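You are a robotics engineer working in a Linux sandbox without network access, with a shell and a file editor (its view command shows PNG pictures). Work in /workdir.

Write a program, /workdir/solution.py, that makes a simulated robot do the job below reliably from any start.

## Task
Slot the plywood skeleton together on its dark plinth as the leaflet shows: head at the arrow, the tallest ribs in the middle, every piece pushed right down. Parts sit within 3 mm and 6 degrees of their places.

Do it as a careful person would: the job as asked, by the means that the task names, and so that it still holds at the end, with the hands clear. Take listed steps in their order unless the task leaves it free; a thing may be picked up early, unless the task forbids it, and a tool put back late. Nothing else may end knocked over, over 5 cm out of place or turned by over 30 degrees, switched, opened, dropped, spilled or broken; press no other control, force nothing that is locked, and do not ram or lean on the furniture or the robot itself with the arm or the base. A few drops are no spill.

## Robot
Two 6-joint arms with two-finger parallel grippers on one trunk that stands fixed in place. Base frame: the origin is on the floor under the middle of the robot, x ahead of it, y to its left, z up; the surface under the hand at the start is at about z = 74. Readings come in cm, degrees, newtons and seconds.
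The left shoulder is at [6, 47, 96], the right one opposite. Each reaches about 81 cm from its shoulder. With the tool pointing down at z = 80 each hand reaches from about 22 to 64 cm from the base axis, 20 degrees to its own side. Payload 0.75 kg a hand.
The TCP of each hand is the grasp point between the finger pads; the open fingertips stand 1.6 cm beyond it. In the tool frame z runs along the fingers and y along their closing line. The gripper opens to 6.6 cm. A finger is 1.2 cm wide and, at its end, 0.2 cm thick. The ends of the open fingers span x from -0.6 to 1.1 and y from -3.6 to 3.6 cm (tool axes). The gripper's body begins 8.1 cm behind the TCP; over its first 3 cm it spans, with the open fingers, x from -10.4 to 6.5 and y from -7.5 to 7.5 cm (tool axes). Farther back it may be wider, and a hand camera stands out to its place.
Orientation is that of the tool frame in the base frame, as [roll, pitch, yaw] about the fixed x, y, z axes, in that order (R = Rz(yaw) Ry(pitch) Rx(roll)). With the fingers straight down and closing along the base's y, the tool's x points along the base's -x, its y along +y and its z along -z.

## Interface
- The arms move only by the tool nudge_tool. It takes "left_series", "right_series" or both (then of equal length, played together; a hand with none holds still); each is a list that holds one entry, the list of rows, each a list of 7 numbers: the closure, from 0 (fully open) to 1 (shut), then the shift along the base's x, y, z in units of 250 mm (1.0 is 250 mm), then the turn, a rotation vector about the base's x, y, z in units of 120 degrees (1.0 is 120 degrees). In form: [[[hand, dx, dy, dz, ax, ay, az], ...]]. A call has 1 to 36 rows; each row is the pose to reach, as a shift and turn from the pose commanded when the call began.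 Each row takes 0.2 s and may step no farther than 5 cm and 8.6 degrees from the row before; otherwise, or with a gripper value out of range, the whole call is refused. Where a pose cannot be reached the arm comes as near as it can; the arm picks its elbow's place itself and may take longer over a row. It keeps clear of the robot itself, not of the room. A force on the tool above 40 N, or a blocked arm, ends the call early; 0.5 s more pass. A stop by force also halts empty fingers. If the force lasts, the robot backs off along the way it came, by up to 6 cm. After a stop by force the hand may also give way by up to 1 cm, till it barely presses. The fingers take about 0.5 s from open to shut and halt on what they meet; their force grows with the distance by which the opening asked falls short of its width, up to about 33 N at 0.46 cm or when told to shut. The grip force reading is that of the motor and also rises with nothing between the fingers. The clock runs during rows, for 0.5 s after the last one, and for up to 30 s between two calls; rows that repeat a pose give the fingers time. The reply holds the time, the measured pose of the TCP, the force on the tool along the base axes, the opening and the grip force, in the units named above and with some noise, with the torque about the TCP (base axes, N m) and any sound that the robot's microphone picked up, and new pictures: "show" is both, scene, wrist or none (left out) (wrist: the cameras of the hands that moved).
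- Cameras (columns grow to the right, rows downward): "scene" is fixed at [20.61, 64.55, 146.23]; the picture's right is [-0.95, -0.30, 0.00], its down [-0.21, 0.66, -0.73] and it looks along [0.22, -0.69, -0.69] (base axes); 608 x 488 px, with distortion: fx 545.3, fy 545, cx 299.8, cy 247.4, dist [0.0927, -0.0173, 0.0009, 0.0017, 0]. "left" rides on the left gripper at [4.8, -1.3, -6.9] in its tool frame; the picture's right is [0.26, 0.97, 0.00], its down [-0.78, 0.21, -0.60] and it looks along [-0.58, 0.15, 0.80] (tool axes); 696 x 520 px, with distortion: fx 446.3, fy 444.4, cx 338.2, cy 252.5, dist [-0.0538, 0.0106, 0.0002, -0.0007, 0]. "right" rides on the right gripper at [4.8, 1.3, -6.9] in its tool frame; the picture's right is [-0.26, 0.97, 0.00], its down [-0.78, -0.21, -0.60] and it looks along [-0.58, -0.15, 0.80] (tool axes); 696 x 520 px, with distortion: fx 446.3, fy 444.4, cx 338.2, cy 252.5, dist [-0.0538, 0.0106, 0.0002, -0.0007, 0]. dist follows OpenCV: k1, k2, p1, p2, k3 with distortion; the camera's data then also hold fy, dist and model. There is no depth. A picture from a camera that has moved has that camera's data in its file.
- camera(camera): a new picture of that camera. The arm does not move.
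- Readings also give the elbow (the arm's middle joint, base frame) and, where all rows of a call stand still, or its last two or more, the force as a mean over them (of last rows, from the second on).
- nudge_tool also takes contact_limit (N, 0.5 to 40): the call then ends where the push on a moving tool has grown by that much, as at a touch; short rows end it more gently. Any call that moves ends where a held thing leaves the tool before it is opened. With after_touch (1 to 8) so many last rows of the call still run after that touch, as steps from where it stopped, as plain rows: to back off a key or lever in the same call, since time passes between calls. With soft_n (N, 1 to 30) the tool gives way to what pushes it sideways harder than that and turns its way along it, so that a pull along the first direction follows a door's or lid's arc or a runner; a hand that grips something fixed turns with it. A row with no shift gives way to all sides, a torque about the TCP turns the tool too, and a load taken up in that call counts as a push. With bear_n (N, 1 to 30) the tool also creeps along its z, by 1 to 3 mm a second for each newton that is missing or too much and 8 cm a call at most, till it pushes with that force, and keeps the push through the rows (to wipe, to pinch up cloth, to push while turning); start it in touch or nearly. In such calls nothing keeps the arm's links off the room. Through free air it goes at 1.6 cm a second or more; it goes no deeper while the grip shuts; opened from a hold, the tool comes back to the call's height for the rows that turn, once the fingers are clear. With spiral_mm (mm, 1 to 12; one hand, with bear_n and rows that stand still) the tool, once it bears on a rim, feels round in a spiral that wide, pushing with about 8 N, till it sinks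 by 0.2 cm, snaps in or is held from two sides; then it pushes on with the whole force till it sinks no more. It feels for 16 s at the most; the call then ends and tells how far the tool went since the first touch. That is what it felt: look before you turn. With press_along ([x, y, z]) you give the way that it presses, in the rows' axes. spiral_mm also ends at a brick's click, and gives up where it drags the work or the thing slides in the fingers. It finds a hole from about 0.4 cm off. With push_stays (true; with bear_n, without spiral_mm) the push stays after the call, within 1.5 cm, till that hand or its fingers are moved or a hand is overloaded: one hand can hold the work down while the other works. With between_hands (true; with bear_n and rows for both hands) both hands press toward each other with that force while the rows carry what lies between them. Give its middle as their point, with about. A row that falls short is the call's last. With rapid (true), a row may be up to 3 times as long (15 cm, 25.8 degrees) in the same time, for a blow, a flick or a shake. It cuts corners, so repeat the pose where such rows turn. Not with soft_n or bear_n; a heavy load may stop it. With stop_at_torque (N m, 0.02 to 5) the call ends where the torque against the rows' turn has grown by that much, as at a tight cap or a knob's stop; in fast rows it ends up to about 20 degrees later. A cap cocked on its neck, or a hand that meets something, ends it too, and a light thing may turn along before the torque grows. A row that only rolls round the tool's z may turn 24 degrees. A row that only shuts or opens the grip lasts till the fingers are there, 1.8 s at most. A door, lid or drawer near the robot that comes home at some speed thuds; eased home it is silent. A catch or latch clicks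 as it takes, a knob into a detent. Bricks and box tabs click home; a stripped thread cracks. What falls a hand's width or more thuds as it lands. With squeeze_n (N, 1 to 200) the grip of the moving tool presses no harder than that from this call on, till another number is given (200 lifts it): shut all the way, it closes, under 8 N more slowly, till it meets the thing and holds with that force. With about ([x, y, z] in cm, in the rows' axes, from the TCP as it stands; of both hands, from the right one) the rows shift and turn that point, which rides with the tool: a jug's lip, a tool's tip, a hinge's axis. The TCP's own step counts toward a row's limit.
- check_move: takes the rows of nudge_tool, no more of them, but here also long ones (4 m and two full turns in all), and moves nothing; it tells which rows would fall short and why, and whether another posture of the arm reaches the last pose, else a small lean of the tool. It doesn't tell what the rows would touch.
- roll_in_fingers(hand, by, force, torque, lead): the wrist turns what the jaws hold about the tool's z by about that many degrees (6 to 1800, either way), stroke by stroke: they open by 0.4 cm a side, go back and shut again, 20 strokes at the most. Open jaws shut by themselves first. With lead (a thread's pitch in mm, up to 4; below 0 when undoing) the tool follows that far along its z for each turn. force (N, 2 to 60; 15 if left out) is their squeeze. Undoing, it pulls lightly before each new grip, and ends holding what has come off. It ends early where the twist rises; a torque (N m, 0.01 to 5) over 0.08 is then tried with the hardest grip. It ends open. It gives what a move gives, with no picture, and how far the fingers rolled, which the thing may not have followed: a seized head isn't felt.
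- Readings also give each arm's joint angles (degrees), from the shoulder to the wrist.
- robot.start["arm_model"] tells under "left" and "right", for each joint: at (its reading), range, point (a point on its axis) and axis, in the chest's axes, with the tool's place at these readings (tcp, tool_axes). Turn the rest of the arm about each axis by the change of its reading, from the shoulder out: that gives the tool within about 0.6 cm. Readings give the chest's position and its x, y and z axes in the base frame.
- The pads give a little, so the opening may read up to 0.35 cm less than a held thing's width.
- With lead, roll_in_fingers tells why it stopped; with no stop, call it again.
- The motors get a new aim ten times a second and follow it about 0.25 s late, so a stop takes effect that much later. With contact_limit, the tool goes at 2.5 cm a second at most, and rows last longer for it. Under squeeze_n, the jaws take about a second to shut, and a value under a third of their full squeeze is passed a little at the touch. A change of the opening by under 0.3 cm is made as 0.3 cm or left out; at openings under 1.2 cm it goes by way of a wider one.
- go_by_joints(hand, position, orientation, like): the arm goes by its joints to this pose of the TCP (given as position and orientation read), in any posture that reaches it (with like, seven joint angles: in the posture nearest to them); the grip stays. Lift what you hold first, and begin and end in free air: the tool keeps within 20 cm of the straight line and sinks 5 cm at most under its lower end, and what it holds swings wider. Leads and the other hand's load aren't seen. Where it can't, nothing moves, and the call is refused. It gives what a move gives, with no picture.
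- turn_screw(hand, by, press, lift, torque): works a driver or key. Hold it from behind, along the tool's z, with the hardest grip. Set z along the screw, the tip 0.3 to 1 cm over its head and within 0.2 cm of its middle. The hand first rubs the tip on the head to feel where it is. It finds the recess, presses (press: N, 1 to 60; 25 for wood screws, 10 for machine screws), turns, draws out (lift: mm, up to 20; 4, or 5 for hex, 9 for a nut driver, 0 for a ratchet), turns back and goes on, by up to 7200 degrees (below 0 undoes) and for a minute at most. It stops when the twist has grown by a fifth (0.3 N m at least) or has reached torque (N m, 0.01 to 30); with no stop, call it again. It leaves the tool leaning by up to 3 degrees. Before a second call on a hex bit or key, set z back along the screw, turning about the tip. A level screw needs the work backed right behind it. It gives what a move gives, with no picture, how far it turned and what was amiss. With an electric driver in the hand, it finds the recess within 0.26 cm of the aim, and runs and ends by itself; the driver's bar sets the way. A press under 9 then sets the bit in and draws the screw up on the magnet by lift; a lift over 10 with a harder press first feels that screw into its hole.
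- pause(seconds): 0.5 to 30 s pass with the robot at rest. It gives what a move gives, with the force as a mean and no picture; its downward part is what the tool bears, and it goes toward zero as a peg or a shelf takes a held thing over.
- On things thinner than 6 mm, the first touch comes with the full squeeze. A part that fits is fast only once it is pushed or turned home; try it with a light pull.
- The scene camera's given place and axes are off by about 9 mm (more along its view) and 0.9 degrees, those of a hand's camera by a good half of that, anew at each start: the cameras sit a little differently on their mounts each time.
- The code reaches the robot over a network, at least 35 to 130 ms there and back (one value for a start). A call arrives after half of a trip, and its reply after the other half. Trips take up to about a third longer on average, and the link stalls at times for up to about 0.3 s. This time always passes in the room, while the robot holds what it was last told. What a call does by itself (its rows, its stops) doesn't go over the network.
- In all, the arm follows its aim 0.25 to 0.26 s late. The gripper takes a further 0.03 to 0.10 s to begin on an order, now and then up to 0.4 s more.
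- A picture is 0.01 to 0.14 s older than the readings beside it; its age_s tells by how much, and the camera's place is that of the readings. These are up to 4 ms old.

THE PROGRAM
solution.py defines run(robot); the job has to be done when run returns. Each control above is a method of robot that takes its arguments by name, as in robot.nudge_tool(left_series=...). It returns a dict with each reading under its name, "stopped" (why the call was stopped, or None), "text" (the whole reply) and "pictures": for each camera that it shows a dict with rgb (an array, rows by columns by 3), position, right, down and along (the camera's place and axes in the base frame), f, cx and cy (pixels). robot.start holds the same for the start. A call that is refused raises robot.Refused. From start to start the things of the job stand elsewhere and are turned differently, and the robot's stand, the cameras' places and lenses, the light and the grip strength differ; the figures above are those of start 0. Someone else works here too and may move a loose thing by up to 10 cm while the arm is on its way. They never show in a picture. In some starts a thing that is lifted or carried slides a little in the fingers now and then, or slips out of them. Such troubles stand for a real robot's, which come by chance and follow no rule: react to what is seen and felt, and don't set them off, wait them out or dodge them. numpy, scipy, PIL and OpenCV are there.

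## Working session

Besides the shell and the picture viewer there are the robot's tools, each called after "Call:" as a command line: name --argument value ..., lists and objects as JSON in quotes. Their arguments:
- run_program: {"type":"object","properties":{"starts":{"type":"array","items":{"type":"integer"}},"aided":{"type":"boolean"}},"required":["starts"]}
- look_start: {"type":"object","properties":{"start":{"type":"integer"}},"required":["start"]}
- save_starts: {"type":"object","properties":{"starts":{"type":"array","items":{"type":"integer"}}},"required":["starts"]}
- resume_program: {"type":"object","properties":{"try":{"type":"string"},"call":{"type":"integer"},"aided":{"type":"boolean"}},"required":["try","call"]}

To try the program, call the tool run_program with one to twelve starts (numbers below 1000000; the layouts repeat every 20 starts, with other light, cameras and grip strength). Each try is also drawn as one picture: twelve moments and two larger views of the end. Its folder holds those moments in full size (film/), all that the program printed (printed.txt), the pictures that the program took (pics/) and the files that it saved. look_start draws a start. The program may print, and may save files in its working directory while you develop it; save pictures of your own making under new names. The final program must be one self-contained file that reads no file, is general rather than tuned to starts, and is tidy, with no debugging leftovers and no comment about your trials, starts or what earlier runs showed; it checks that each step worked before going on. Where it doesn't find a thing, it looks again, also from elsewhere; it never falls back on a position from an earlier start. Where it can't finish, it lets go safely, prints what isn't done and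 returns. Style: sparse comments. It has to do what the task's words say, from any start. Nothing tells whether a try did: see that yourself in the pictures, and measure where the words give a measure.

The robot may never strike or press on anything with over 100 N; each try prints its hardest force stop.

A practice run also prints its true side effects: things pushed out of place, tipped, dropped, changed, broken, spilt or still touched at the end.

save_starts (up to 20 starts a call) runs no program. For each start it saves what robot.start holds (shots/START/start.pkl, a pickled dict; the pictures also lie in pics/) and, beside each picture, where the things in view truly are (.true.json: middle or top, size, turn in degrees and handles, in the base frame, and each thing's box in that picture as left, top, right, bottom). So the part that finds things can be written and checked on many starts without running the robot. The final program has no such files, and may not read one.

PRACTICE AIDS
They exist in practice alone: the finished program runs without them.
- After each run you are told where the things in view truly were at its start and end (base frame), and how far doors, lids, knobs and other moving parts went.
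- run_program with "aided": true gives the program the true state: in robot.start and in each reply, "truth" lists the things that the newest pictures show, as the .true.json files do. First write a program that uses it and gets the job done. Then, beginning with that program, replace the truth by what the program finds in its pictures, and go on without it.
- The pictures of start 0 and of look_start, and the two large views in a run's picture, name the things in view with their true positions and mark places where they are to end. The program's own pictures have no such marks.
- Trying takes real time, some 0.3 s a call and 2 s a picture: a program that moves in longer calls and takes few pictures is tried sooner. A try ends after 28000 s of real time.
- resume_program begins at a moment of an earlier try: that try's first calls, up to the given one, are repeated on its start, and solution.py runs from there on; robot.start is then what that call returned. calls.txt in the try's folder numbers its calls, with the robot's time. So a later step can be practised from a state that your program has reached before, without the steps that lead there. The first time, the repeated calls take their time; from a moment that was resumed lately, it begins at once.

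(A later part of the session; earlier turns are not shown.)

View /workdir/tmp/a.png

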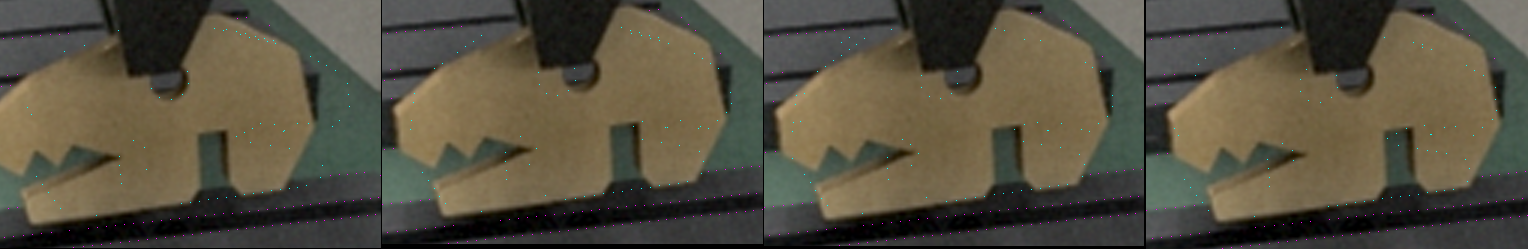

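```bash
cd /workdir && ls && wc -l src/*.py dev/*.py
```

```text
__pycache__
dev
pics
runs
shots
solution.py
src
start0
tmp
    95 src/a_geo.py
   190 src/b_shapes.py
   169 src/c_view.py
   200 src/d_world.py
   213 src/e_arm.py
   195 src/f_find.py
   164 src/g_room.py
   138 src/h_plan.py
   235 src/i_job.py
    80 dev/arm1.py
    40 dev/base.py
     1 dev/cal14.py
    10 dev/cs.py
     6 dev/dump.py
    11 dev/e1.py
    23 dev/e2.py
    41 dev/e3.py
    39 dev/e4.py
    46 dev/e5.py
    15 dev/e6.py
    16 dev/e7.py
    67 dev/fingerfit.py
    13 dev/fric0.py
    29 dev/kin.py
    23 dev/kinfit0.py
    17 dev/lib.py
     7 dev/models0.py
    18 dev/off.py
    16 dev/offsurvey.py
     8 dev/raw.py
    42 dev/rec.py
     9 dev/redump.py
    65 dev/shapefit.py
    13 dev/sheet.py
    13 dev/slides.py
    25 dev/state.py
    33 dev/synth.py
    60 dev/trace.py
   149 dev/vis0.py
  2534 total
```

```bash
cd /workdir && cat src/a_geo.py src/b_shapes.py src/c_view.py
```

```text
"""Slots the plywood skeleton together on its plinth.

One Kalman filter holds the arms' calibration and the pose of every thing; it is fed by
fitting the things' edges to the hand cameras' pictures. Lengths are in cm, angles in degrees.
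"""
import itertools

import cv2
import numpy as np
from scipy.optimize import linear_sum_assignment
from scipy.spatial import ConvexHull, cKDTree
from scipy.spatial.transform import Rotation

RAD = np.pi / 180
norm = np.linalg.norm


class Trouble(Exception):
    """A step did not work."""


# ---------------------------------------------------------------- poses

def rot(v):
    return cv2.Rodrigues(np.array(v, float) * RAD)[0]


def rotvec(R):
    return Rotation.from_matrix(R).as_rotvec() / RAD


def pose(p=(0, 0, 0), R=None):
    T = np.eye(4)
    T[:3, 3] = p
    if R is not None:
        T[:3, :3] = R
    return T


def shift(x=0.0, y=0.0, z=0.0):
    return pose((x, y, z))


def turn(x=0.0, y=0.0, z=0.0):
    return pose(R=rot((x, y, z)))


def inv(T):
    return pose(-T[:3, :3].T @ T[:3, 3], T[:3, :3].T)


def about(point, T):
    return pose(point) @ T @ inv(pose(point))


def raised(T, height):
    return shift(z=height) @ T


def apply(T, points):
    return np.asarray(points) @ T[:3, :3].T + T[:3, 3]


def twist(d):
    return pose(d[:3], rot(d[3:]))


def untwist(T):
    return np.r_[T[:3, 3], rotvec(T[:3, :3])]


def offset(A, B):
    """Shift and turn from A to B along the base's axes."""
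    return np.r_[B[:3, 3] - A[:3, 3], rotvec(B[:3, :3] @ A[:3, :3].T)]


def moved(T, d):
    return pose(T[:3, 3] + d[:3], rot(d[3:]) @ T[:3, :3])


def adjoint(T):
    R, A = T[:3, :3], np.zeros((6, 6))
    A[:3, :3] = A[3:, 3:] = R
    A[:3, 3:] = np.cross(T[:3, 3], R.T).T * RAD
    return A


def heading(T):
    return np.arctan2(T[1, 0], T[0, 0]) / RAD


def ramp(x, zero, one):
    return np.clip((x - zero) / (one - zero), 0, 1)


# ---------------------------------------------------------------- shapes

PLY, GROOVE = 0.6, 0.73
FLAT, UPRIGHT, ACROSS = (0, 1, 2), (0, 2, 1), (1, 2, 0)


class Shape:
    """Faces to draw, edges to fit, slabs to keep clear of and points to test."""

    def __init__(self, colour):
        self.colour = colour
        self.faces, self.slabs = [], []
        self.edges, self.points = np.zeros((0, 4, 3)), np.zeros((0, 3))

    def edge(self, a, b, n1, n2):
        self.edges = np.r_[self.edges, [[a, b, n1, n2]]]
        return self

    def prism(self, outline, low, high, axes):
        outline, M = np.array(outline, float), np.eye(3)[list(axes)]
        A, B = (np.c_[outline, np.full(len(outline), h)] @ M for h in (low, high))
        d = np.roll(outline, -1, 0) - outline
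        N = np.c_[d[:, 1], -d[:, 0], 0 * d[:, 0]] @ M / norm(d, axis=1)[:, None]
        N *= np.sign(cv2.contourArea(outline.astype(np.float32), True))
        self.faces += [(A, -M[2]), (B, M[2])]
        self.slabs.append((outline, low, high, M))
        for i, j in zip(range(len(A)), np.roll(range(len(A)), -1)):
            self.faces.append((np.array([A[i], A[j], B[j], B[i]]), N[i]))
            self.edge(A[i], A[j], N[i], -M[2]).edge(B[i], B[j], N[i], M[2])
            if N[i] @ N[i - 1] < 0.9:
                self.edge(A[i], B[i], N[i], N[i - 1])
            line = np.linspace(A[i] + B[i], A[j] + B[j], int(norm(d[i]) / 0.9) + 1, endpoint=False)
            self.points = np.r_[self.points, line / 2]
        return self

    def mark(self, outline, height, axes, side=1):
        M = np.eye(3)[list(axes)]
        A = np.c_[np.array(outline, float), np.full(len(outline), height)] @ M
        self.faces.append((A + side * 0.004 * M[2], side * M[2]))
        for a, b in zip(A, np.roll(A, -1, 0)):
            self.edge(a, b, side * M[2], side * M[2])
        return self

    def hull(self, corners, spacing):
        corners = np.array(corners, float)
        hull = ConvexHull(corners)
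        rims, insides = [corners], []
        for simplex, plane in zip(hull.simplices, hull.equations):
            a, b, c = corners[simplex]
            self.faces.append((corners[simplex], plane[:3]))
            rims += [np.linspace(p, q, 25) for p, q in ((a, b), (b, c), (c, a))]
            insides += [np.linspace(p, c, 25) for p in np.linspace(a, b, 25)]
        points = np.vstack(rims + insides)
        self.points = np.r_[self.points, points[np.unique(np.round(points / spacing), axis=0, return_index=True)[1]]]
        return self

    def distance(self, points, within):
        """Least signed distance of the points, counted up to `within`."""
        least = within
        for outline, low, high, M in self.slabs:
            P = points @ M.T
            P = P[((P > np.r_[outline.min(0), low] - within) & (P < np.r_[outline.max(0), high] + within)).all(1)]
            if len(P):
                d, r = np.roll(outline, -1, 0) - outline, P[:, None, :2] - outline
                t = np.clip((r * d).sum(2) / (d * d).sum(1), 0, 1)
                flat = norm(r - t[..., None] * d, axis=2).min(1)
                left = (d[:, 0] * r[..., 1] - d[:, 1] * r[..., 0]) * d[:, 1] > 0
                crossed = ((r[..., 1] >= 0) != (r[..., 1] >= d[:, 1])) & left
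                flat[crossed.sum(1) % 2 == 1] *= -1
                deep = np.maximum(low - P[:, 2], P[:, 2] - high)
                least = min(least, np.where((flat > 0) & (deep > 0), np.hypot(flat, deep), np.maximum(flat, deep)).min())
        return least


def rectangle(x, y, width, depth):
    return [(x + a * width / 2, y + b * depth / 2) for a, b in ((-1, -1), (1, -1), (1, 1), (-1, 1))]


def box(x, y, z):
    return list(itertools.product(x, y, z))


def plate(outline):
    shape = Shape('wood').prism(outline, -PLY / 2, PLY / 2, UPRIGHT)
    shape.outline = np.array(outline, float)
    shape.height = shape.outline[:, 1].max()
    return shape


def mirrored(half):
    return plate(half + [(-x, z) for x, z in reversed(half)])


def notch(x, floor, first, second, way):
    rise = 0.22 * np.sign(first - floor)
    return [(x - way * 0.49, first), (x - way * 0.315, first - rise), (x - way * 0.315, floor),
            (x + way * 0.315, floor), (x + way * 0.315, second - rise), (x + way * 0.49, second)]


def rib(height):
    return mirrored([(0.315, 3.6), (0.315, 2.2), (0.6, 1.8), (1.3, 2.2), (1.8, 1.6), (1.9, 0), (2.4, 0), (2.8, 1.8),
                     (2.6, 3.6), (1.6, 5), (0.75, 5.6), (0.65, height - 0.4), (0.35, height)])


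def backbone():
    outline = [(-15.2, 4.6), (-15.4, 3.2), (-12.6, 2.2), (-10.6, 0)] + notch(-9, 1, 0, 0, 1) + notch(9, 1, 0, 0, 1)
    outline += [(10.4, 0), (17.6, -0.9), (17.8, -0.3)]
    outline += notch(14, 0.7, 1.55, 1.97, -1) + notch(11.6, 1.7, 2.52, 3.02, -1) + [(9.8, 3.6)]
    for x in range(7, -8, -2):
        outline += notch(x, 2.6, 3.6, 3.6, -1)
    return plate(outline + [(-10.4, 3.6), (-12, 4.6)] + notch(-13.4, 3.6, 4.6, 4.6, -1))


def skull():
    shape = plate([(-3.7, 0), (-0.55, 0), (-0.315, 0.3), (-0.315, 1.4), (0.315, 1.4), (0.315, 0.3), (0.55, 0), (1.4, 0),
                   (2.1, 1.2), (1.8, 2.8), (0.4, 3.6), (-1.5, 3.5), (-3.4, 2.8), (-4.4, 2.1), (-4.4, 1.4), (-3.8, 1),
                   (-3.5, 1.5), (-3.1, 1.1), (-2.8, 1.5), (-1.8, 1.1), (-3.8, 0.5)])
    eye = [(-0.8 + 0.4 * np.cos(a), 2.5 + 0.4 * np.sin(a)) for a in np.arange(10) * np.pi / 5]
    return shape.mark(eye, PLY / 2, UPRIGHT).mark(eye, -PLY / 2, UPRIGHT, -1)


def plinth():
    shape = Shape('brown').prism(rectangle(0, 0, 22.4, 10.8), 0, 1.4, FLAT)
    for x, y in itertools.product((-9, 9), (-3.4, 3.4)):
        shape.mark(rectangle(x, y, 0.64, 1.42), 1.4, FLAT)
    return shape.mark(ARROW, 1.4, FLAT)


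def grooved(length, width, top, floor, grooves):
    outline = [(-width / 2, top), (-width / 2, 0), (width / 2, 0), (width / 2, top)]
    for y in grooves[::-1]:
        outline += [(y + GROOVE / 2, top), (y + GROOVE / 2, floor), (y - GROOVE / 2, floor), (y - GROOVE / 2, top)]
    shape = Shape('grey').prism(outline, -length / 2, length / 2, ACROSS)
    shape.length, shape.width, shape.top, shape.floor, shape.grooves = length, width, top, floor, grooves
    return shape


def rack(count):
    return grooved(9.6, count * 3.6 - 0.4, 1.35, 0.5, (np.arange(count) - (count - 1) / 2) * 3.6)


def holder():
    return grooved(14, 4, 2.3, 1.2, [0])


def leaflet():
    return Shape('white').prism([(0, 0), (20, 0), (17, 29.5)], -21, 21, UPRIGHT)


def trunk():
    shape = Shape('black').prism(rectangle(0, 0, 36, 120), 60, 85.3, FLAT)
    return shape.prism(rectangle(6, 47, 17, 19), 85, 100, FLAT).prism(rectangle(6, -47, 17, 19), 85, 100, FLAT)


def finger(side):
    """In the hand's frame: its origin lies between the fingertips and its z runs along the fingers."""
    def section(back, x0, x1, y0, y1):
        return box((x0, x1), (side * y0, side * y1), [-back])

    middle = section(5, -2.4, 1.55, 0.5, 2.35)
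    shape = Shape('black').hull(section(0, -0.47, 0.5, 0, 0.2) + middle, 0.6)
    shape.hull(middle + section(6.5, -3.3, 2.3, 0.6, 2.9) + section(9.6, -3.4, 2, 0.7, 2.9), 1.2)
    shape.rim = np.array([[(0.512, 0.203, -0.02), (1.113, 1.487, -3.02)], [(0.462, 0, 0.005), (-0.469, -0.013, -0.015)],
                          [(-0.469, -0.013, -0.015), (-1.922, 0.387, -4.02)]]) * (1, side, 1)
    return shape


def palm(side):
    shape = Shape('black').hull(box((-3.9, 2.1), (-7.5, 7.5), (-13, -9.4)), 1.5)
    shape.hull(box((-3.2, 2), (-2.2, 2.2), (-23, -13)), 2).hull(box((-10.8, -3), (-2.6, 2.6), (-16, -11)), 2)
    lens = box(np.linspace(4, 6.2, 4), np.linspace(-0.2, -2.5, 4) * side, np.linspace(-10.4, -8, 3))
    shape.points = np.r_[shape.points, lens]
    return shape


TRUNK = trunk()
ARROW = [(-7.4, -4), (-5.15, -4.92), (-5.15, -3.08)]
RIBS = {'tallest rib': 12.4, 'tall rib': 10.6, 'short rib': 8.8, 'shortest rib': 7.0}
SHAPES = {name: rib(height) for name, height in RIBS.items()}
SHAPES.update({
    'pair of legs': mirrored([(1.2, 3.8), (2.4, 2.8), (2.7, 0.9), (2.7, 0.2), (2.85, 0), (3.95, 0), (4.1, 0.2),
                              (4.1, 0.9), (4.7, 0.9), (4.5, 1.5), (4, 1.9), (3.9, 3.7), (3, 5.3), (1.6, 6.1),
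                              (1.4, 7.1), (0.5, 7.1), (0.315, 6.8), (0.315, 5.5)]),
    'tail bone': mirrored([(0.315, 1.5), (0.315, 0.4), (0.6, 0), (1.3, 0), (2.1, 1.3), (0.65, 2.9), (0.4, 4.1)]),
    'neck crosspiece': mirrored([(0.315, 1.4), (0.315, 0.3), (0.55, 0), (2, 0), (2.5, 0.8), (2.5, 2.8), (1.87, 2.8),
                                 (1.715, 2.6), (1.715, 1.8), (1.085, 1.8), (1.085, 2.6), (0.93, 2.8)]),
    'skull half': skull(),
    'backbone': backbone()})


# ---------------------------------------------------------------- pictures

class View:
    """A picture without distortion, with its colour classes and edges."""

    def __init__(self, picture):
        self.focal, self.centre = np.array([picture['f'], picture['fy']]), np.array([picture['cx'], picture['cy']])
        self.size = np.array(picture['rgb'].shape[1::-1])
        K = np.r_[np.c_[np.diag(self.focal), self.centre], [[0, 0, 1]]]
        self.rays = np.linalg.inv(K)
        maps = cv2.initUndistortRectifyMap(K, np.array(picture['dist'], float), None, K, tuple(self.size), cv2.CV_32FC1)
        self.rgb = cv2.remap(picture['rgb'], *maps, cv2.INTER_CUBIC, borderMode=cv2.BORDER_REPLICATE)
        self.image = cv2.GaussianBlur(self.rgb.astype(np.float32), (0, 0), 0.7)
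        soft = cv2.GaussianBlur(self.image, (0, 0), 0.8)
        r, g, b = cv2.split(np.log(soft + 2))
        red, yellow, value = r - g, g - b, soft.max(2)
        self.colours = {
            'wood': ramp(yellow, 0.26, 0.36) * ramp(red, -0.04, 0.06) * ramp(red, 0.48, 0.38) * ramp(value, 14, 26),
            'brown': ramp(red, 0.1, 0.17) * ramp(yellow - red, 0.18, 0.08) * ramp(value, 14, 26),
            'grey': ramp(abs(red), 0.17, 0.1) * ramp(abs(yellow), 0.24, 0.16) * ramp(value, 140, 110),
            'black': ramp(value, 60, 40),
            'white': ramp(abs(red), 0.2, 0.14) * ramp(value, 120, 150)}
        self.colours = {name: shade.astype(np.float16) for name, shade in self.colours.items()}
        self.levels = {}

    def pixels(self, C):
        return C[..., :2] / np.maximum(C[..., 2:], 0.3) * self.focal + self.centre

    def at(self, array, u):
        x, y = np.moveaxis(np.clip(np.round(u), 0, self.size - 1).astype(int), -1, 0)
        return array[y, x].astype(np.float32) if array.dtype == np.float16 else array[y, x]

    def inside(self, u, margin=5):
        return ((u > margin) & (u < self.size - 1 - margin)).all(-1)

    def render(self, items):
        """Draws (shape, pose in the camera) pairs into maps of nearness, face and item."""
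        self.near = np.zeros(self.size[::-1], np.float32)
        self.face = np.zeros(self.size[::-1], np.int16)
        owners = [-1]
        for item, (shape, M) in enumerate(items):
            eye = inv(M)[:3, 3]
            for corners, normal in shape.faces:
                distance = normal @ (corners[0] - eye)
                if distance < -1e-3 and self.fill(apply(M, corners), M[:3, :3] @ normal / distance, len(owners)):
                    owners.append(item)
        self.item = np.array(owners, np.int8)[self.face]

    def fill(self, C, plane, number):
        if C[:, 2].min() < 1:
            kept = []
            for a, b in zip(C, np.roll(C, -1, 0)):
                kept += [a] if a[2] >= 1 else []
                kept += [a + (b - a) * (1 - a[2]) / (b[2] - a[2])] if (a[2] >= 1) != (b[2] >= 1) else []
            if not kept:
                return False
            C = np.array(kept)
        u = self.pixels(C)
        (x0, y0), (x1, y1) = np.maximum(u.min(0), 0).astype(int), np.minimum(u.max(0) + 2, self.size).astype(int)
        if x1 <= x0 or y1 <= y0:
            return False
        mask = np.zeros((y1 - y0, x1 - x0), np.uint8)
        cv2.fillPoly(mask, [np.round((u - (x0, y0)) * 16).astype(np.int32)], 1, shift=4)
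        a = (plane @ self.rays).astype(np.float32)
        near = a[0] * np.arange(x0, x1, dtype=np.float32) + (a[1] * np.arange(y0, y1, dtype=np.float32)[:, None] + a[2])
        near = np.minimum(near, np.float32(1 / C[:, 2].min()))
        mask = (mask > 0) & (near > self.near[y0:y1, x0:x1])
        np.copyto(self.near[y0:y1, x0:x1], near, where=mask)
        np.copyto(self.face[y0:y1, x0:x1], number, where=mask)
        return True

    def samples(self, shape, M, item, step=4, real=True):
        """Points on the drawn item's visible edges, with the edges' normals in the picture, pointing off it."""
        E, eye = shape.edges, inv(M)[:3, 3]
        facing = (((eye - E[:, 0])[:, None] * E[:, 2:]).sum(2) > 0).any(1)
        ends = apply(M, E[:, :2])
        length = norm(np.diff(self.pixels(ends), axis=1)[:, 0], axis=1)
        count = np.where(facing, np.clip(length / step, 1, 90), 0).astype(int)
        e = np.repeat(np.arange(len(E)), count)
        t = (np.arange(count.sum()) - np.repeat(np.cumsum(count) - count, count) + 0.5) / count[e]
        along = E[e, 1] - E[e, 0]
        P = E[e, 0] + t[:, None] * along
        C = apply(M, P)
        u = self.pixels(C)
        tangent = self.pixels(C + 1e-3 * along @ M[:3, :3].T) - u
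        N = tangent[:, ::-1] * (-1, 1) / (norm(tangent, axis=1)[:, None] + 1e-12)
        N[self.at(self.item, u - 2 * N) != item] *= -1
        far, inner, outer, beyond = (self.at(self.face, u + k * N) for k in (-3.2, -1.6, 1.6, 3.2))
        seen = np.min([self.at(self.near, u + k * N) for k in (-1, 0, 1)], 0) * (C[:, 2] - 0.25) < 1
        seen &= self.at(self.near, u + 3.2 * N) * (C[:, 2] - 1.5) < 1
        seen &= (C[:, 2] > 2) & self.inside(u) & (length[e] * np.minimum(t, 1 - t) > 1.8)
        seen &= (inner != outer) & (far == inner) & (outer == beyond) & (self.at(self.item, u - 2 * N) == item)
        if shape.colour != 'wood' and real:
            seen &= np.max([self.at(self.colours['wood'], u + k * N) for k in (-2, 2)], 0) < 0.6
        bare = self.at(self.item, u + 2 * N) != item
        return P[seen], N[seen], bare[seen]

    def motion(self, P, M):
        """Pixels of the points, and how they move with a twist of the thing."""
        C = apply(M, P)
        G = np.zeros((len(P), 2, 3))
        G[:, 0, 0], G[:, 1, 1], G[:, :, 2] = 1, 1, -C[:, :2] / C[:, 2:]
        G = G * self.focal[:, None] / C[:, 2, None, None] @ M[:3, :3]
        return self.pixels(C), np.concatenate([G, np.cross(P[:, None], G) * RAD], 2)

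    def edges(self, u, N, reach):
        """Offset along N of the nearest clear edge, and its weight."""
        k = np.arange(-reach - 2, reach + 3)
        profile = 0
        for aside in (-1, 0, 1):
            X = ((u + aside * N[:, ::-1] * (1, -1))[:, None] + k[:, None] * N[:, None]).astype(np.float32)
            profile = profile + cv2.remap(self.image, X[..., 0], X[..., 1], cv2.INTER_LINEAR,
                                          borderMode=cv2.BORDER_REPLICATE) / 3
        slope = norm(profile[:, 2:] - profile[:, :-2], axis=2) / 2
        middle, k = slope[:, 1:-1], k[2:-2]
        peaks = np.where((middle >= slope[:, :-2]) & (middle >= slope[:, 2:]), np.minimum(middle, 8), 0)
        best = (peaks * np.exp(-(k / reach) ** 2)).argmax(1)
        a, b, c = (slope[np.arange(len(u)), best + i] for i in range(3))
        found = k[best] + np.clip(0.5 * (a - c) / np.minimum(a - 2 * b + c, -1e-6), -0.6, 0.6)
        return found, ramp(b, 1.5, 5) * (peaks.max(1) > 0)

    def level(self, scale):
        """Edge strength in eight directions, in cells of `scale` pixels."""
        if scale not in self.levels:
            if scale == 1:
                root = 8 * np.sqrt(cv2.GaussianBlur(self.image, (0, 0), 0.8) + 8)
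                gx, gy = cv2.Sobel(root, -1, 1, 0) / 8, cv2.Sobel(root, -1, 0, 1) / 8
                xx, xy, yy = ((a * b).sum(2) for a, b in ((gx, gx), (gx, gy), (gy, gy)))
                maps = []
                for a in np.arange(8) * np.pi / 8:
                    c, s = np.float32(np.cos(a)), np.float32(np.sin(a))
                    across = np.maximum(c * c * xx + 2 * c * s * xy + s * s * yy, 0)
                    strength = np.maximum(np.sqrt(across) - 1.5 * np.sqrt(np.maximum(xx + yy - across, 0)) - 0.3, 0)
                    maps.append(strength / (strength + 1.5))
            else:
                maps = [cv2.dilate(np.float32(m), np.ones((3, 3)))[::2, ::2] for m in self.level(scale // 2)]
                maps = [cv2.blur(m, (3, 3)) for m in maps]
            self.levels[scale] = np.array(maps, np.float16)
        return self.levels[scale]

    def search(self, colour, P, N, bare, M, spread):
        """The twist within the spread (a covariance) that lays the edge points best on edges of that colour."""
        random = np.random.default_rng(0)
        pick = random.permutation(len(P))[:220]
        N, bare = N[pick], bare[pick]
        u, G = self.motion(P[pick], M)
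        root = np.linalg.cholesky(spread)
        G = (G @ root).astype(np.float32)
        way = np.round(np.arctan2(N[:, 1], N[:, 0]) / np.pi * 8).astype(int) % 8
        elite, width = np.zeros((1, 6)), 1.3
        blur = np.sqrt((G ** 2).sum((1, 2)).mean())
        while blur * width > 0.7:
            scale = int(2 ** np.clip(np.round(np.log2(blur * width / 5)), 0, 3))
            z = np.r_[elite, elite[np.arange(700) % len(elite)] + width * random.standard_normal((700, 6))]
            v = u + (z @ G.reshape(-1, 6).T).reshape(len(z), -1, 2)
            x, y = np.moveaxis(np.clip(np.round(v), 0, self.size - 1).astype(int) // scale, -1, 0)
            within, without = (self.at(self.colours[colour], v + k * N) for k in (-1.5 - scale, 1.5 + scale))
            score = self.level(scale)[way, y, x] * (0.25 + 0.75 * within) + 0.3 * bare * (within - without)
            score = (score * self.inside(v, 0)).mean(1) - 0.003 * (z ** 2).sum(1)
            elite, width = z[np.argsort(-score)[:14]], width * 0.55
        return root @ elite[0]

    def plan(self, array, camera, x, y, z):
        """The array's values at the base frame's points, and where they show past the robot."""
        C = apply(inv(camera), np.stack(np.broadcast_arrays(x, y, z), -1))
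        u = self.pixels(C)
        return self.at(array, u), self.inside(u) & (C[..., 2] > 3) & self.at(self.free, u)
```

```bash
cd /workdir && cat src/d_world.py src/e_arm.py
```

```text
# ---------------------------------------------------------------- what is known

class Body:
    """A thing whose pose is known, relative to its parent, up to a twist in the filter's state."""

    def __init__(self, world, name, shape=None):
        self.world, self.name, self.shape = world, name, shape
        self.slot = world.allot(np.zeros(6))
        self.parent, self.base = None, np.eye(4)

    def local(self):
        return self.base @ twist(self.world.x[self.slot])

    def pose(self):
        return self.parent.pose() @ self.local() if self.parent else self.local()

    def jacobian(self):
        J = self.parent.jacobian() if self.parent else np.zeros((6, len(self.world.x)))
        J[:, self.slot] += adjoint(self.pose())
        return J

    def attach(self, parent, local, sigma, pivot=(0, 0, 0)):
        world = self.world
        self.parent, self.base = parent, local
        world.x[self.slot] = world.P[self.slot] = world.P[:, self.slot] = 0
        self.loosen(sigma, pivot)
        return self

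    def loosen(self, sigma, pivot=(0, 0, 0)):
        A = adjoint(pose(pivot)) * sigma
        self.world.P[self.slot, self.slot] += A @ A.T

    def offset(self, forebear):
        return np.eye(4) if self is forebear else self.parent.offset(forebear) @ self.local()

    def root(self):
        return self.parent.root() if isinstance(self.parent, Body) and self.parent.shape else self

    def family(self):
        return [self] + [kin for body in self.world.bodies if body.parent is self for kin in body.family()]


def without_swell(G, weight, bare):
    """The weighted rows, less what a blur that swells or shrinks the outline could explain."""
    rim = weight * bare
    return G * weight[:, None] - np.outer(rim, rim @ G) / (rim.sum() + 1 / 0.2 ** 2)


class World:
    def __init__(self, robot):
        self.robot, self.reply = robot, robot.start
        self.x, self.P = np.zeros(0), np.zeros((0, 0))
        self.table = Body(self, 'table').attach(None, shift(z=74), (0, 0, 0.5, 0.05, 0.05, 0))
        self.arms = [Arm(self, 'left'), Arm(self, 'right')]
        self.bodies = []

    def allot(self, sigma):
        n = len(self.x)
        self.x, self.P = np.r_[self.x, 0 * sigma], np.pad(self.P, (0, len(sigma)))
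        self.P[n:, n:] = np.diag(np.square(sigma))
        return slice(n, len(self.x))

    def add(self, name, shape):
        self.bodies.append(Body(self, name, shape))
        return self.bodies[-1]

    def known(self):
        return [body for body in self.bodies if body.parent and body.root().parent]

    def other(self, arm):
        return self.arms[arm is self.arms[0]]

    def snapshot(self):
        return self.x.copy(), self.P.copy(), [(body.parent, body.base) for body in self.bodies]

    def restore(self, snapshot):
        self.x, self.P = snapshot[0].copy(), snapshot[1].copy()
        for body, link in zip(self.bodies, snapshot[2]):
            body.parent, body.base = link

    def read(self, reply):
        self.reply = reply
        for arm in self.arms:
            arm.read(reply)

    def look(self, arm, picture=None):
        view = View(picture or self.robot.camera(camera=arm.side)['pictures'][arm.side])
        view.arm, view.reply, arm.view = arm, self.reply, view
        self.draw(view, [])
        view.free = cv2.erode(np.uint8(view.item < 0), np.ones((13, 13))) > 0
        return view

    def draw(self, view, bodies):
        to_camera = inv(view.arm.camera.pose())
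        items = [(body.shape, body.pose()) for body in bodies]
        items += view.arm.pieces() + self.other(view.arm).pieces()
        view.render([(shape, to_camera @ T) for shape, T in items])

    def relative(self, body, other):
        """How the state moves the body against the other one, along the body's axes."""
        return adjoint(inv(body.pose())) @ (body.jacobian() - other.jacobian())

    def doubt(self, body, other, point):
        H = (adjoint(pose(-np.array(point))) @ self.relative(body, other))
        return np.sqrt(np.diag(H @ self.P @ H.T))

    def observe(self, view, bodies, least=0.5):
        """Fits the bodies one after another; gives for each the share of its edges that were found."""
        scene, drawn, shares = self.known(), None, {}

        def samples(body):
            nonlocal drawn
            to_camera = inv(view.arm.camera.pose())
            marks = np.array([apply(to_camera @ b.pose(), b.shape.points[::9]).mean(0) for b in scene])
            marks = np.r_[view.pixels(marks) * (marks[:, 2:] > 3), view.pixels(apply(to_camera @ body.pose(), body.shape.points))]
            if drawn is None or abs(marks[:len(scene)] - drawn[0]).max() > 1.2 or \
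                    (drawn[2] is body and abs(marks[len(scene):] - drawn[1])[view.inside(drawn[1])].max(initial=0) > 1.2):
                self.draw(view, scene)
                drawn = marks[:len(scene)], marks[len(scene):], body
            elif drawn[2] is not body:
                drawn = drawn[0], marks[len(scene):], body
            return view.samples(body.shape, to_camera @ body.pose(), scene.index(body))

        for body in bodies:
            shares[body] = self.track(view, body, body.shape.colour, samples, least)
        return shares

    def evidence(self, view, body, shape, local):
        """How many more of the shape's edge points show than are missing, if it stood there in the body's place."""
        to_camera = inv(view.arm.camera.pose())
        items = [(shape, body.pose() @ local)] + [(b.shape, b.pose()) for b in self.known() if b is not body]
        items = [(shape, to_camera @ T) for shape, T in items + view.arm.pieces() + self.other(view.arm).pieces()]
        view.render(items)
        P, N, _ = view.samples(*items[0], 0)
        if not len(P):
            return 0
        found, weight = view.edges(view.pixels(apply(items[0][1], P)), N, 2)
        return np.where((abs(found) < 1.2) & (weight > 0.3), 1, -1).sum()

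    def track(self, view, body, colour, samples, least):
        """One update of the filter. Gives None if too little shows, and 0 if it does not fit."""
        camera, start = view.arm.camera, self.x.copy()
        P, N, bare = samples(body)
        if len(P) < 14:
            return None
        H = self.relative(body, camera)
        spread = H @ self.P @ H.T + 1e-8 * np.eye(6)
        guess = view.search(colour, P, N, bare, inv(camera.pose()) @ body.pose(), spread)
        self.x = start + self.P @ H.T @ np.linalg.solve(spread, guess)
        wide = norm(view.motion(P, inv(camera.pose()) @ body.pose())[1] @ guess, axis=1).max() > 8
        for reach in (8, 5, 3, 2) if wide else (4, 2):
            P, N, bare = samples(body)
            if len(P) < 14:
                self.x = start
                return None
            u, G = view.motion(P, inv(camera.pose()) @ body.pose())
            G = (G * N[..., None]).sum(1)
            found, weight = view.edges(u, N, reach)
            if colour in ('wood', 'black'):
                weight = weight * view.at(view.colours[colour], u + (found[:, None] - 2.5) * N)
            H = self.relative(body, camera)
            spread, done, step = H @ self.P @ H.T, H @ (self.x - start), np.zeros(6)
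            for width in np.geomspace(reach * 0.7, max(0.6, reach / 5), 5):
                w = weight / (1 + ((found - G @ step) / width) ** 2) ** 2 / 0.3 ** 2 / max(1, len(P) / 40)
                weighted = without_swell(G, w, bare).T
                information = weighted @ G
                gain = np.linalg.inv(np.eye(6) + information @ spread)
                pull = gain @ (weighted @ found + information @ done)
                step = spread @ pull - done
            self.x = start + self.P @ H.T @ pull
        share = np.mean((abs(found - G @ step) < 0.9) & (weight > 0.3))
        surprise = pull @ spread @ pull
        if share < min(least + 0.008 * surprise, 0.9) or surprise > 40:
            self.x = start
            return 0.0
        self.P -= self.P @ H.T @ gain @ information @ H @ self.P
        self.P = (self.P + self.P.T) / 2
        return share

    def find_mount(self, view):
        """Finds the camera's place on its hand from the outline of the fingers."""
        arm = view.arm

        def samples(_):
            M, P, N = inv(arm.camera.local()), [], []
            for side, shape in zip((1, -1), arm.fingers):
                apart = np.array([0, side * arm.gap / 2, 0])
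                middle = view.pixels(apply(M, apart + (-0.1, 0.3 * side, -1.2)))
                for (a, b), count in zip(shape.rim + apart, (30, 8, 30)):
                    ua, ub = view.pixels(apply(M, [a, b]))
                    normal = (ub - ua)[::-1] * (1, -1) / norm(ub - ua)
                    P += list(np.linspace(a, b, count + 4)[2:-2])
                    N += [normal * np.sign(normal @ (ua - middle))] * count
            P, N = np.array(P), np.array(N)
            shown = view.inside(view.pixels(apply(M, P)), 8)
            return P[shown], N[shown], np.ones(shown.sum(), bool)

        return self.track(view, arm, 'black', samples, 0.45)


# ---------------------------------------------------------------- arms

JOINTS = [0, 1, 3, 4, 5, 6]
TIPS = shift(0.39, 0, 1.52)
DOWN = turn(y=180)
WRIST = (-0.39, 0, -21.5)
OPEN, LONGEST = 6.6, 59.3
WANDER = np.array([0.07, 0.07, 0.07, 0.17, 0.17, 0.17])


class Arm:
    """Poses are those of the hand's frame (between the fingertips), as the filter believes them."""

    def __init__(self, world, side):
        self.world, self.side, self.sign = world, side, 1 if side == 'left' else -1
        start = world.robot.start
        model, chest = start['arm_model'][side], np.array(start['chest position'])
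        self.zero, self.range = np.array(model['at'])[JOINTS], np.array(model['range'])[JOINTS]
        self.pivots, axes = np.array(model['point'])[JOINTS] + chest, np.array(model['axis'])[JOINTS]
        self.axes = axes / norm(axes, axis=1)[:, None]
        self.tool = pose(model['tcp'] + chest, Rotation.from_matrix(np.transpose(model['tool_axes'])).as_matrix())
        self.errors = world.allot(np.array([2, 2, 2, 2, 2, 2, 0, 1, 1.5, 1.5, 1.5, 0.0]))
        self.wander = world.allot(WANDER)
        self.q, self.opening = self.zero, OPEN
        self.read(start)
        self.home, self.aim = self.q, self.q + self.friction(self.q)[0]
        self.forget_lag()
        picture = start['pictures'][side]
        given = pose(picture['position'], np.c_[picture['right'], picture['down'], picture['along']])
        mount = inv(self.reading @ TIPS) @ given
        mount = pose((4.4, -1.26 * self.sign, -8.435), Rotation.from_matrix(mount[:3, :3]).as_matrix())
        self.camera = Body(world, 'camera').attach(self, mount, (0.4, 0.4, 0.65, 0.4, 0.4, 0.4))
        self.fingers, self.palm = [finger(1), finger(-1)], palm(self.sign)

    def chain(self, q):
        """The tool's pose, and each joint's axis and a point on it."""
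        R, t, axes, pivots = np.eye(3), np.zeros(3), [], []
        for axis, pivot, angle in zip(self.axes, self.pivots, q - self.zero):
            axes.append(R @ axis)
            pivots.append(R @ pivot + t)
            step = rot(axis * angle)
            t, R = t + R @ (pivot - step @ pivot), R @ step
        return pose(t, R) @ self.tool, np.array(axes), np.array(pivots)

    @staticmethod
    def levers(axes, pivots, point):
        return (axes[:, 0] * (point[1] - pivots[:, 1]) - axes[:, 1] * (point[0] - pivots[:, 0])) / 40

    def hand(self, q):
        T, axes, pivots = self.chain(q)
        errors, levers = self.world.x[self.errors], self.levers(axes, pivots, T[:3, 3])
        T, axes, pivots = self.chain(q + errors[:6] - errors[6:] * levers)
        return T @ TIPS @ twist(self.world.x[self.wander]), axes, pivots, levers

    def pose(self):
        key = self.q.tobytes() + self.world.x[self.errors.start:self.wander.stop].tobytes()
        if key != getattr(self, 'key', None):
            self.key, self.posed = key, self.hand(self.q)
        return self.posed[0].copy()

    def jacobian(self):
        J = np.zeros((6, len(self.world.x)))
        J[:, self.wander] = adjoint(self.pose())
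        _, axes, pivots, levers = self.posed
        screws = np.c_[np.cross(pivots, axes) * RAD, axes].T
        J[:, self.errors] = np.c_[screws, -screws * levers]
        return J

    def pieces(self, T=None, gap=None):
        T, gap = self.pose() if T is None else T, self.gap if gap is None else gap
        return [(self.palm, T)] + [(shape, T @ shift(y=side * gap / 2)) for side, shape in zip((1, -1), self.fingers)]

    def load(self):
        return next((body for body in self.world.bodies if body.parent is self), None)

    def cloud(self, gap=None, loaded=True):
        """Points on the hand and on what it holds, in the hand's frame."""
        items = self.pieces(np.eye(4), gap) + [(body.shape, body.local()) for body in [self.load()] if body and loaded]
        return np.vstack([apply(T, shape.points) for shape, T in items])

    def links(self, q):
        pivots = self.hand(q)[2]
        return np.r_[np.linspace(pivots[1], pivots[2], 10), np.linspace(pivots[2], pivots[4], 12)]

    def stretch(self, T):
        return norm(apply(T, WRIST) - self.pivots[1])

    def reach(self, T, seed=None):
        """Joint angles that reach the pose with something to spare, or None."""
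        if not 22 < self.stretch(T) < LONGEST + 2.5:
            return None
        q, miss = self.solve(T, self.home if seed is None else seed)
        pivots = self.chain(q)[2]
        spare = min((q - self.range[:, 0]).min(), (self.range[:, 1] - q).min(), q[4] - 12)
        return q if miss < 0.1 and spare > 4 and norm(pivots[4] - pivots[1]) < LONGEST else None

    def solve(self, goal, q, model=None):
        """Joint angles for the pose, starting from q, and by how much they miss it."""
        weights = np.array([1, 1, 1, 0.35, 0.35, 0.35])
        for _ in range(40):
            T, axes, pivots = (model or self.hand)(q)[:3]
            miss = offset(T, goal) * weights
            J = np.c_[np.cross(axes, T[:3, 3] - pivots) * RAD, axes].T * weights[:, None]
            step = np.linalg.solve(J.T @ J + 2e-4 * np.eye(6), J.T @ miss)
            q, before = np.clip(q + step / max(1, abs(step).max() / 20), *self.range.T), q
            if abs(q - before).max() < 0.01:
                break
        return q, norm(miss)

    def read(self, reply):
        turned = Rotation.from_euler('xyz', reply[self.side + '_orientation'], degrees=True)
        self.reading = pose(reply[self.side + '_position'], turned.as_matrix())
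        self.gap = reply[self.side + '_finger_gap']
        self.force = np.array(reply[self.side + '_contact_force'])
        q = self.solve(self.reading, np.array(reply[self.side + '_joint angles'])[JOINTS], self.chain)[0]
        world, kept = self.world, np.exp(-(norm(q - self.q) + 0.2) / 40)
        world.x[self.wander] *= kept
        world.P[self.wander] *= kept
        world.P[:, self.wander] *= kept
        world.P[self.wander, self.wander] += np.diag((1 - kept ** 2) * WANDER ** 2)
        self.q = q

    def friction(self, q):
        """The aim that holds each joint against its weight, and the further aim that sets it moving."""
        _, axes, pivots = self.chain(q)
        lever = self.levers(axes, pivots, pivots[4])
        return lever * (0, 1.2, 0.4, 0, 0, 0), np.array([0.14, 0.55 + 0.52 * abs(lever[1]), 0.5, 0.18, 0.22, 0.18])

    def forget_lag(self):
        self.lag, self.lag_doubt = np.zeros((6, 2)), np.tile(np.diag([0.4, 0.12]) ** 2, (6, 1, 1))

    def aim_for(self, q, ways):
        weight, slack = self.friction(q)
        return q + weight + self.lag[:, 0] + ways * np.maximum(slack + self.lag[:, 1], 0)

    def learn_lag(self, ways, travel):
        for j, error in enumerate(self.aim - self.aim_for(self.q, ways)):
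            h, C = np.array([1, ways[j]]), self.lag_doubt[j]
            C += np.diag([(0.04 + 0.008 * travel) ** 2, (0.002 * travel) ** 2])
            if ways[j] and abs(error) < 3:
                gain = C @ h / (h @ C @ h + 0.16 ** 2)
                self.lag[j] += gain * error
                C -= np.outer(gain, h @ C)

    def play(self, aims, **options):
        """Sends joint aims as rows."""
        poses, before = [], self.chain(self.aim)[0]
        for aim in aims:
            T = self.chain(aim)[0]
            d = offset(before, T)
            count = int(max(norm(d[:3]) / 4.8, norm(d[3:]) / 8.3)) + 1
            poses += [moved(before, d * (i + 1) / count) for i in range(count)]
            before = T
        before = self.chain(self.aim)[0]
        for part in np.array_split(poses, (len(poses) + 35) // 36):
            rows = [[1 - self.opening / OPEN, *(offset(before, T) / np.repeat((25, 120), 3)).tolist()] for T in part]
            reply = self.world.robot.nudge_tool(**{self.side + '_series': [rows]}, **options)
            self.world.read(reply)
            before = part[-1]
            if reply['stopped'] or 'out of reach' in reply['text']:
                self.aim = self.q + self.friction(self.q)[0] * (not reply['stopped'])
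                self.forget_lag()
                raise Trouble(f'the {self.side} arm was stopped: {reply["stopped"] or "out of reach"}')
        self.aim = aims[-1]

    def glide(self, path, free=True, **options):
        """Moves through close joint angles, taking up each joint's slack where it turns round."""
        start = before = mark = self.q
        ways, aims = np.zeros(6), []
        for q in path:
            going = abs(q - mark) > 0.045
            turned = going & (np.sign(q - mark) != ways)
            ways, mark = np.where(going, np.sign(q - mark), ways), np.where(going, q, mark)
            if not aims and len(path) > 1 and turned[1:3].any():
                aims.append(self.aim_for(before, 0.8 * ways))
            aims.append(self.aim_for(q, ways))
            before = q
        self.play(aims + aims[-1:] * int(norm(before - start) > 4), **options)
        if free:
            self.learn_lag(ways, norm(before - start))

    def follow(self, poses, free=True):
        path = [self.q]
        for T in poses:
            path.append(self.solve(T, path[-1])[0])
        self.glide(path[1:], free)

    def move(self, goal, step=1.0, free=True):
        here = self.pose()
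        d = offset(here, goal)
        count = max(int(max(norm(d[:3]), norm(d[3:]) / 3) / step + 0.99), 1)
        self.follow([moved(here, d * (i + 1) / count) for i in range(count)], free)

    def miss(self, goal, point=(0, 0, 0)):
        return norm(offset(self.pose() @ pose(point), goal @ pose(point)) * (1, 1, 0.4, 0.06, 0.06, 0.06))

    def settle(self, goal, within, point=(0, 0, 0), tries=5, free=True):
        """Moves until that point of the hand is within the distance of its goal."""
        for _ in range(tries):
            if self.miss(goal, point) < within:
                break
            self.move(goal, free=free)

    def jaws(self, opening):
        self.opening = float(np.clip(opening, 0, OPEN))
        self.play([self.aim_for(self.q, np.zeros(6))] * 2)


def hand_at(p, yaw, tilt):
    """Fingers down, then tilted to point toward the heading `yaw`; the camera trails on the near side."""
    return pose(p) @ turn(z=yaw) @ turn(y=-tilt) @ DOWN
```

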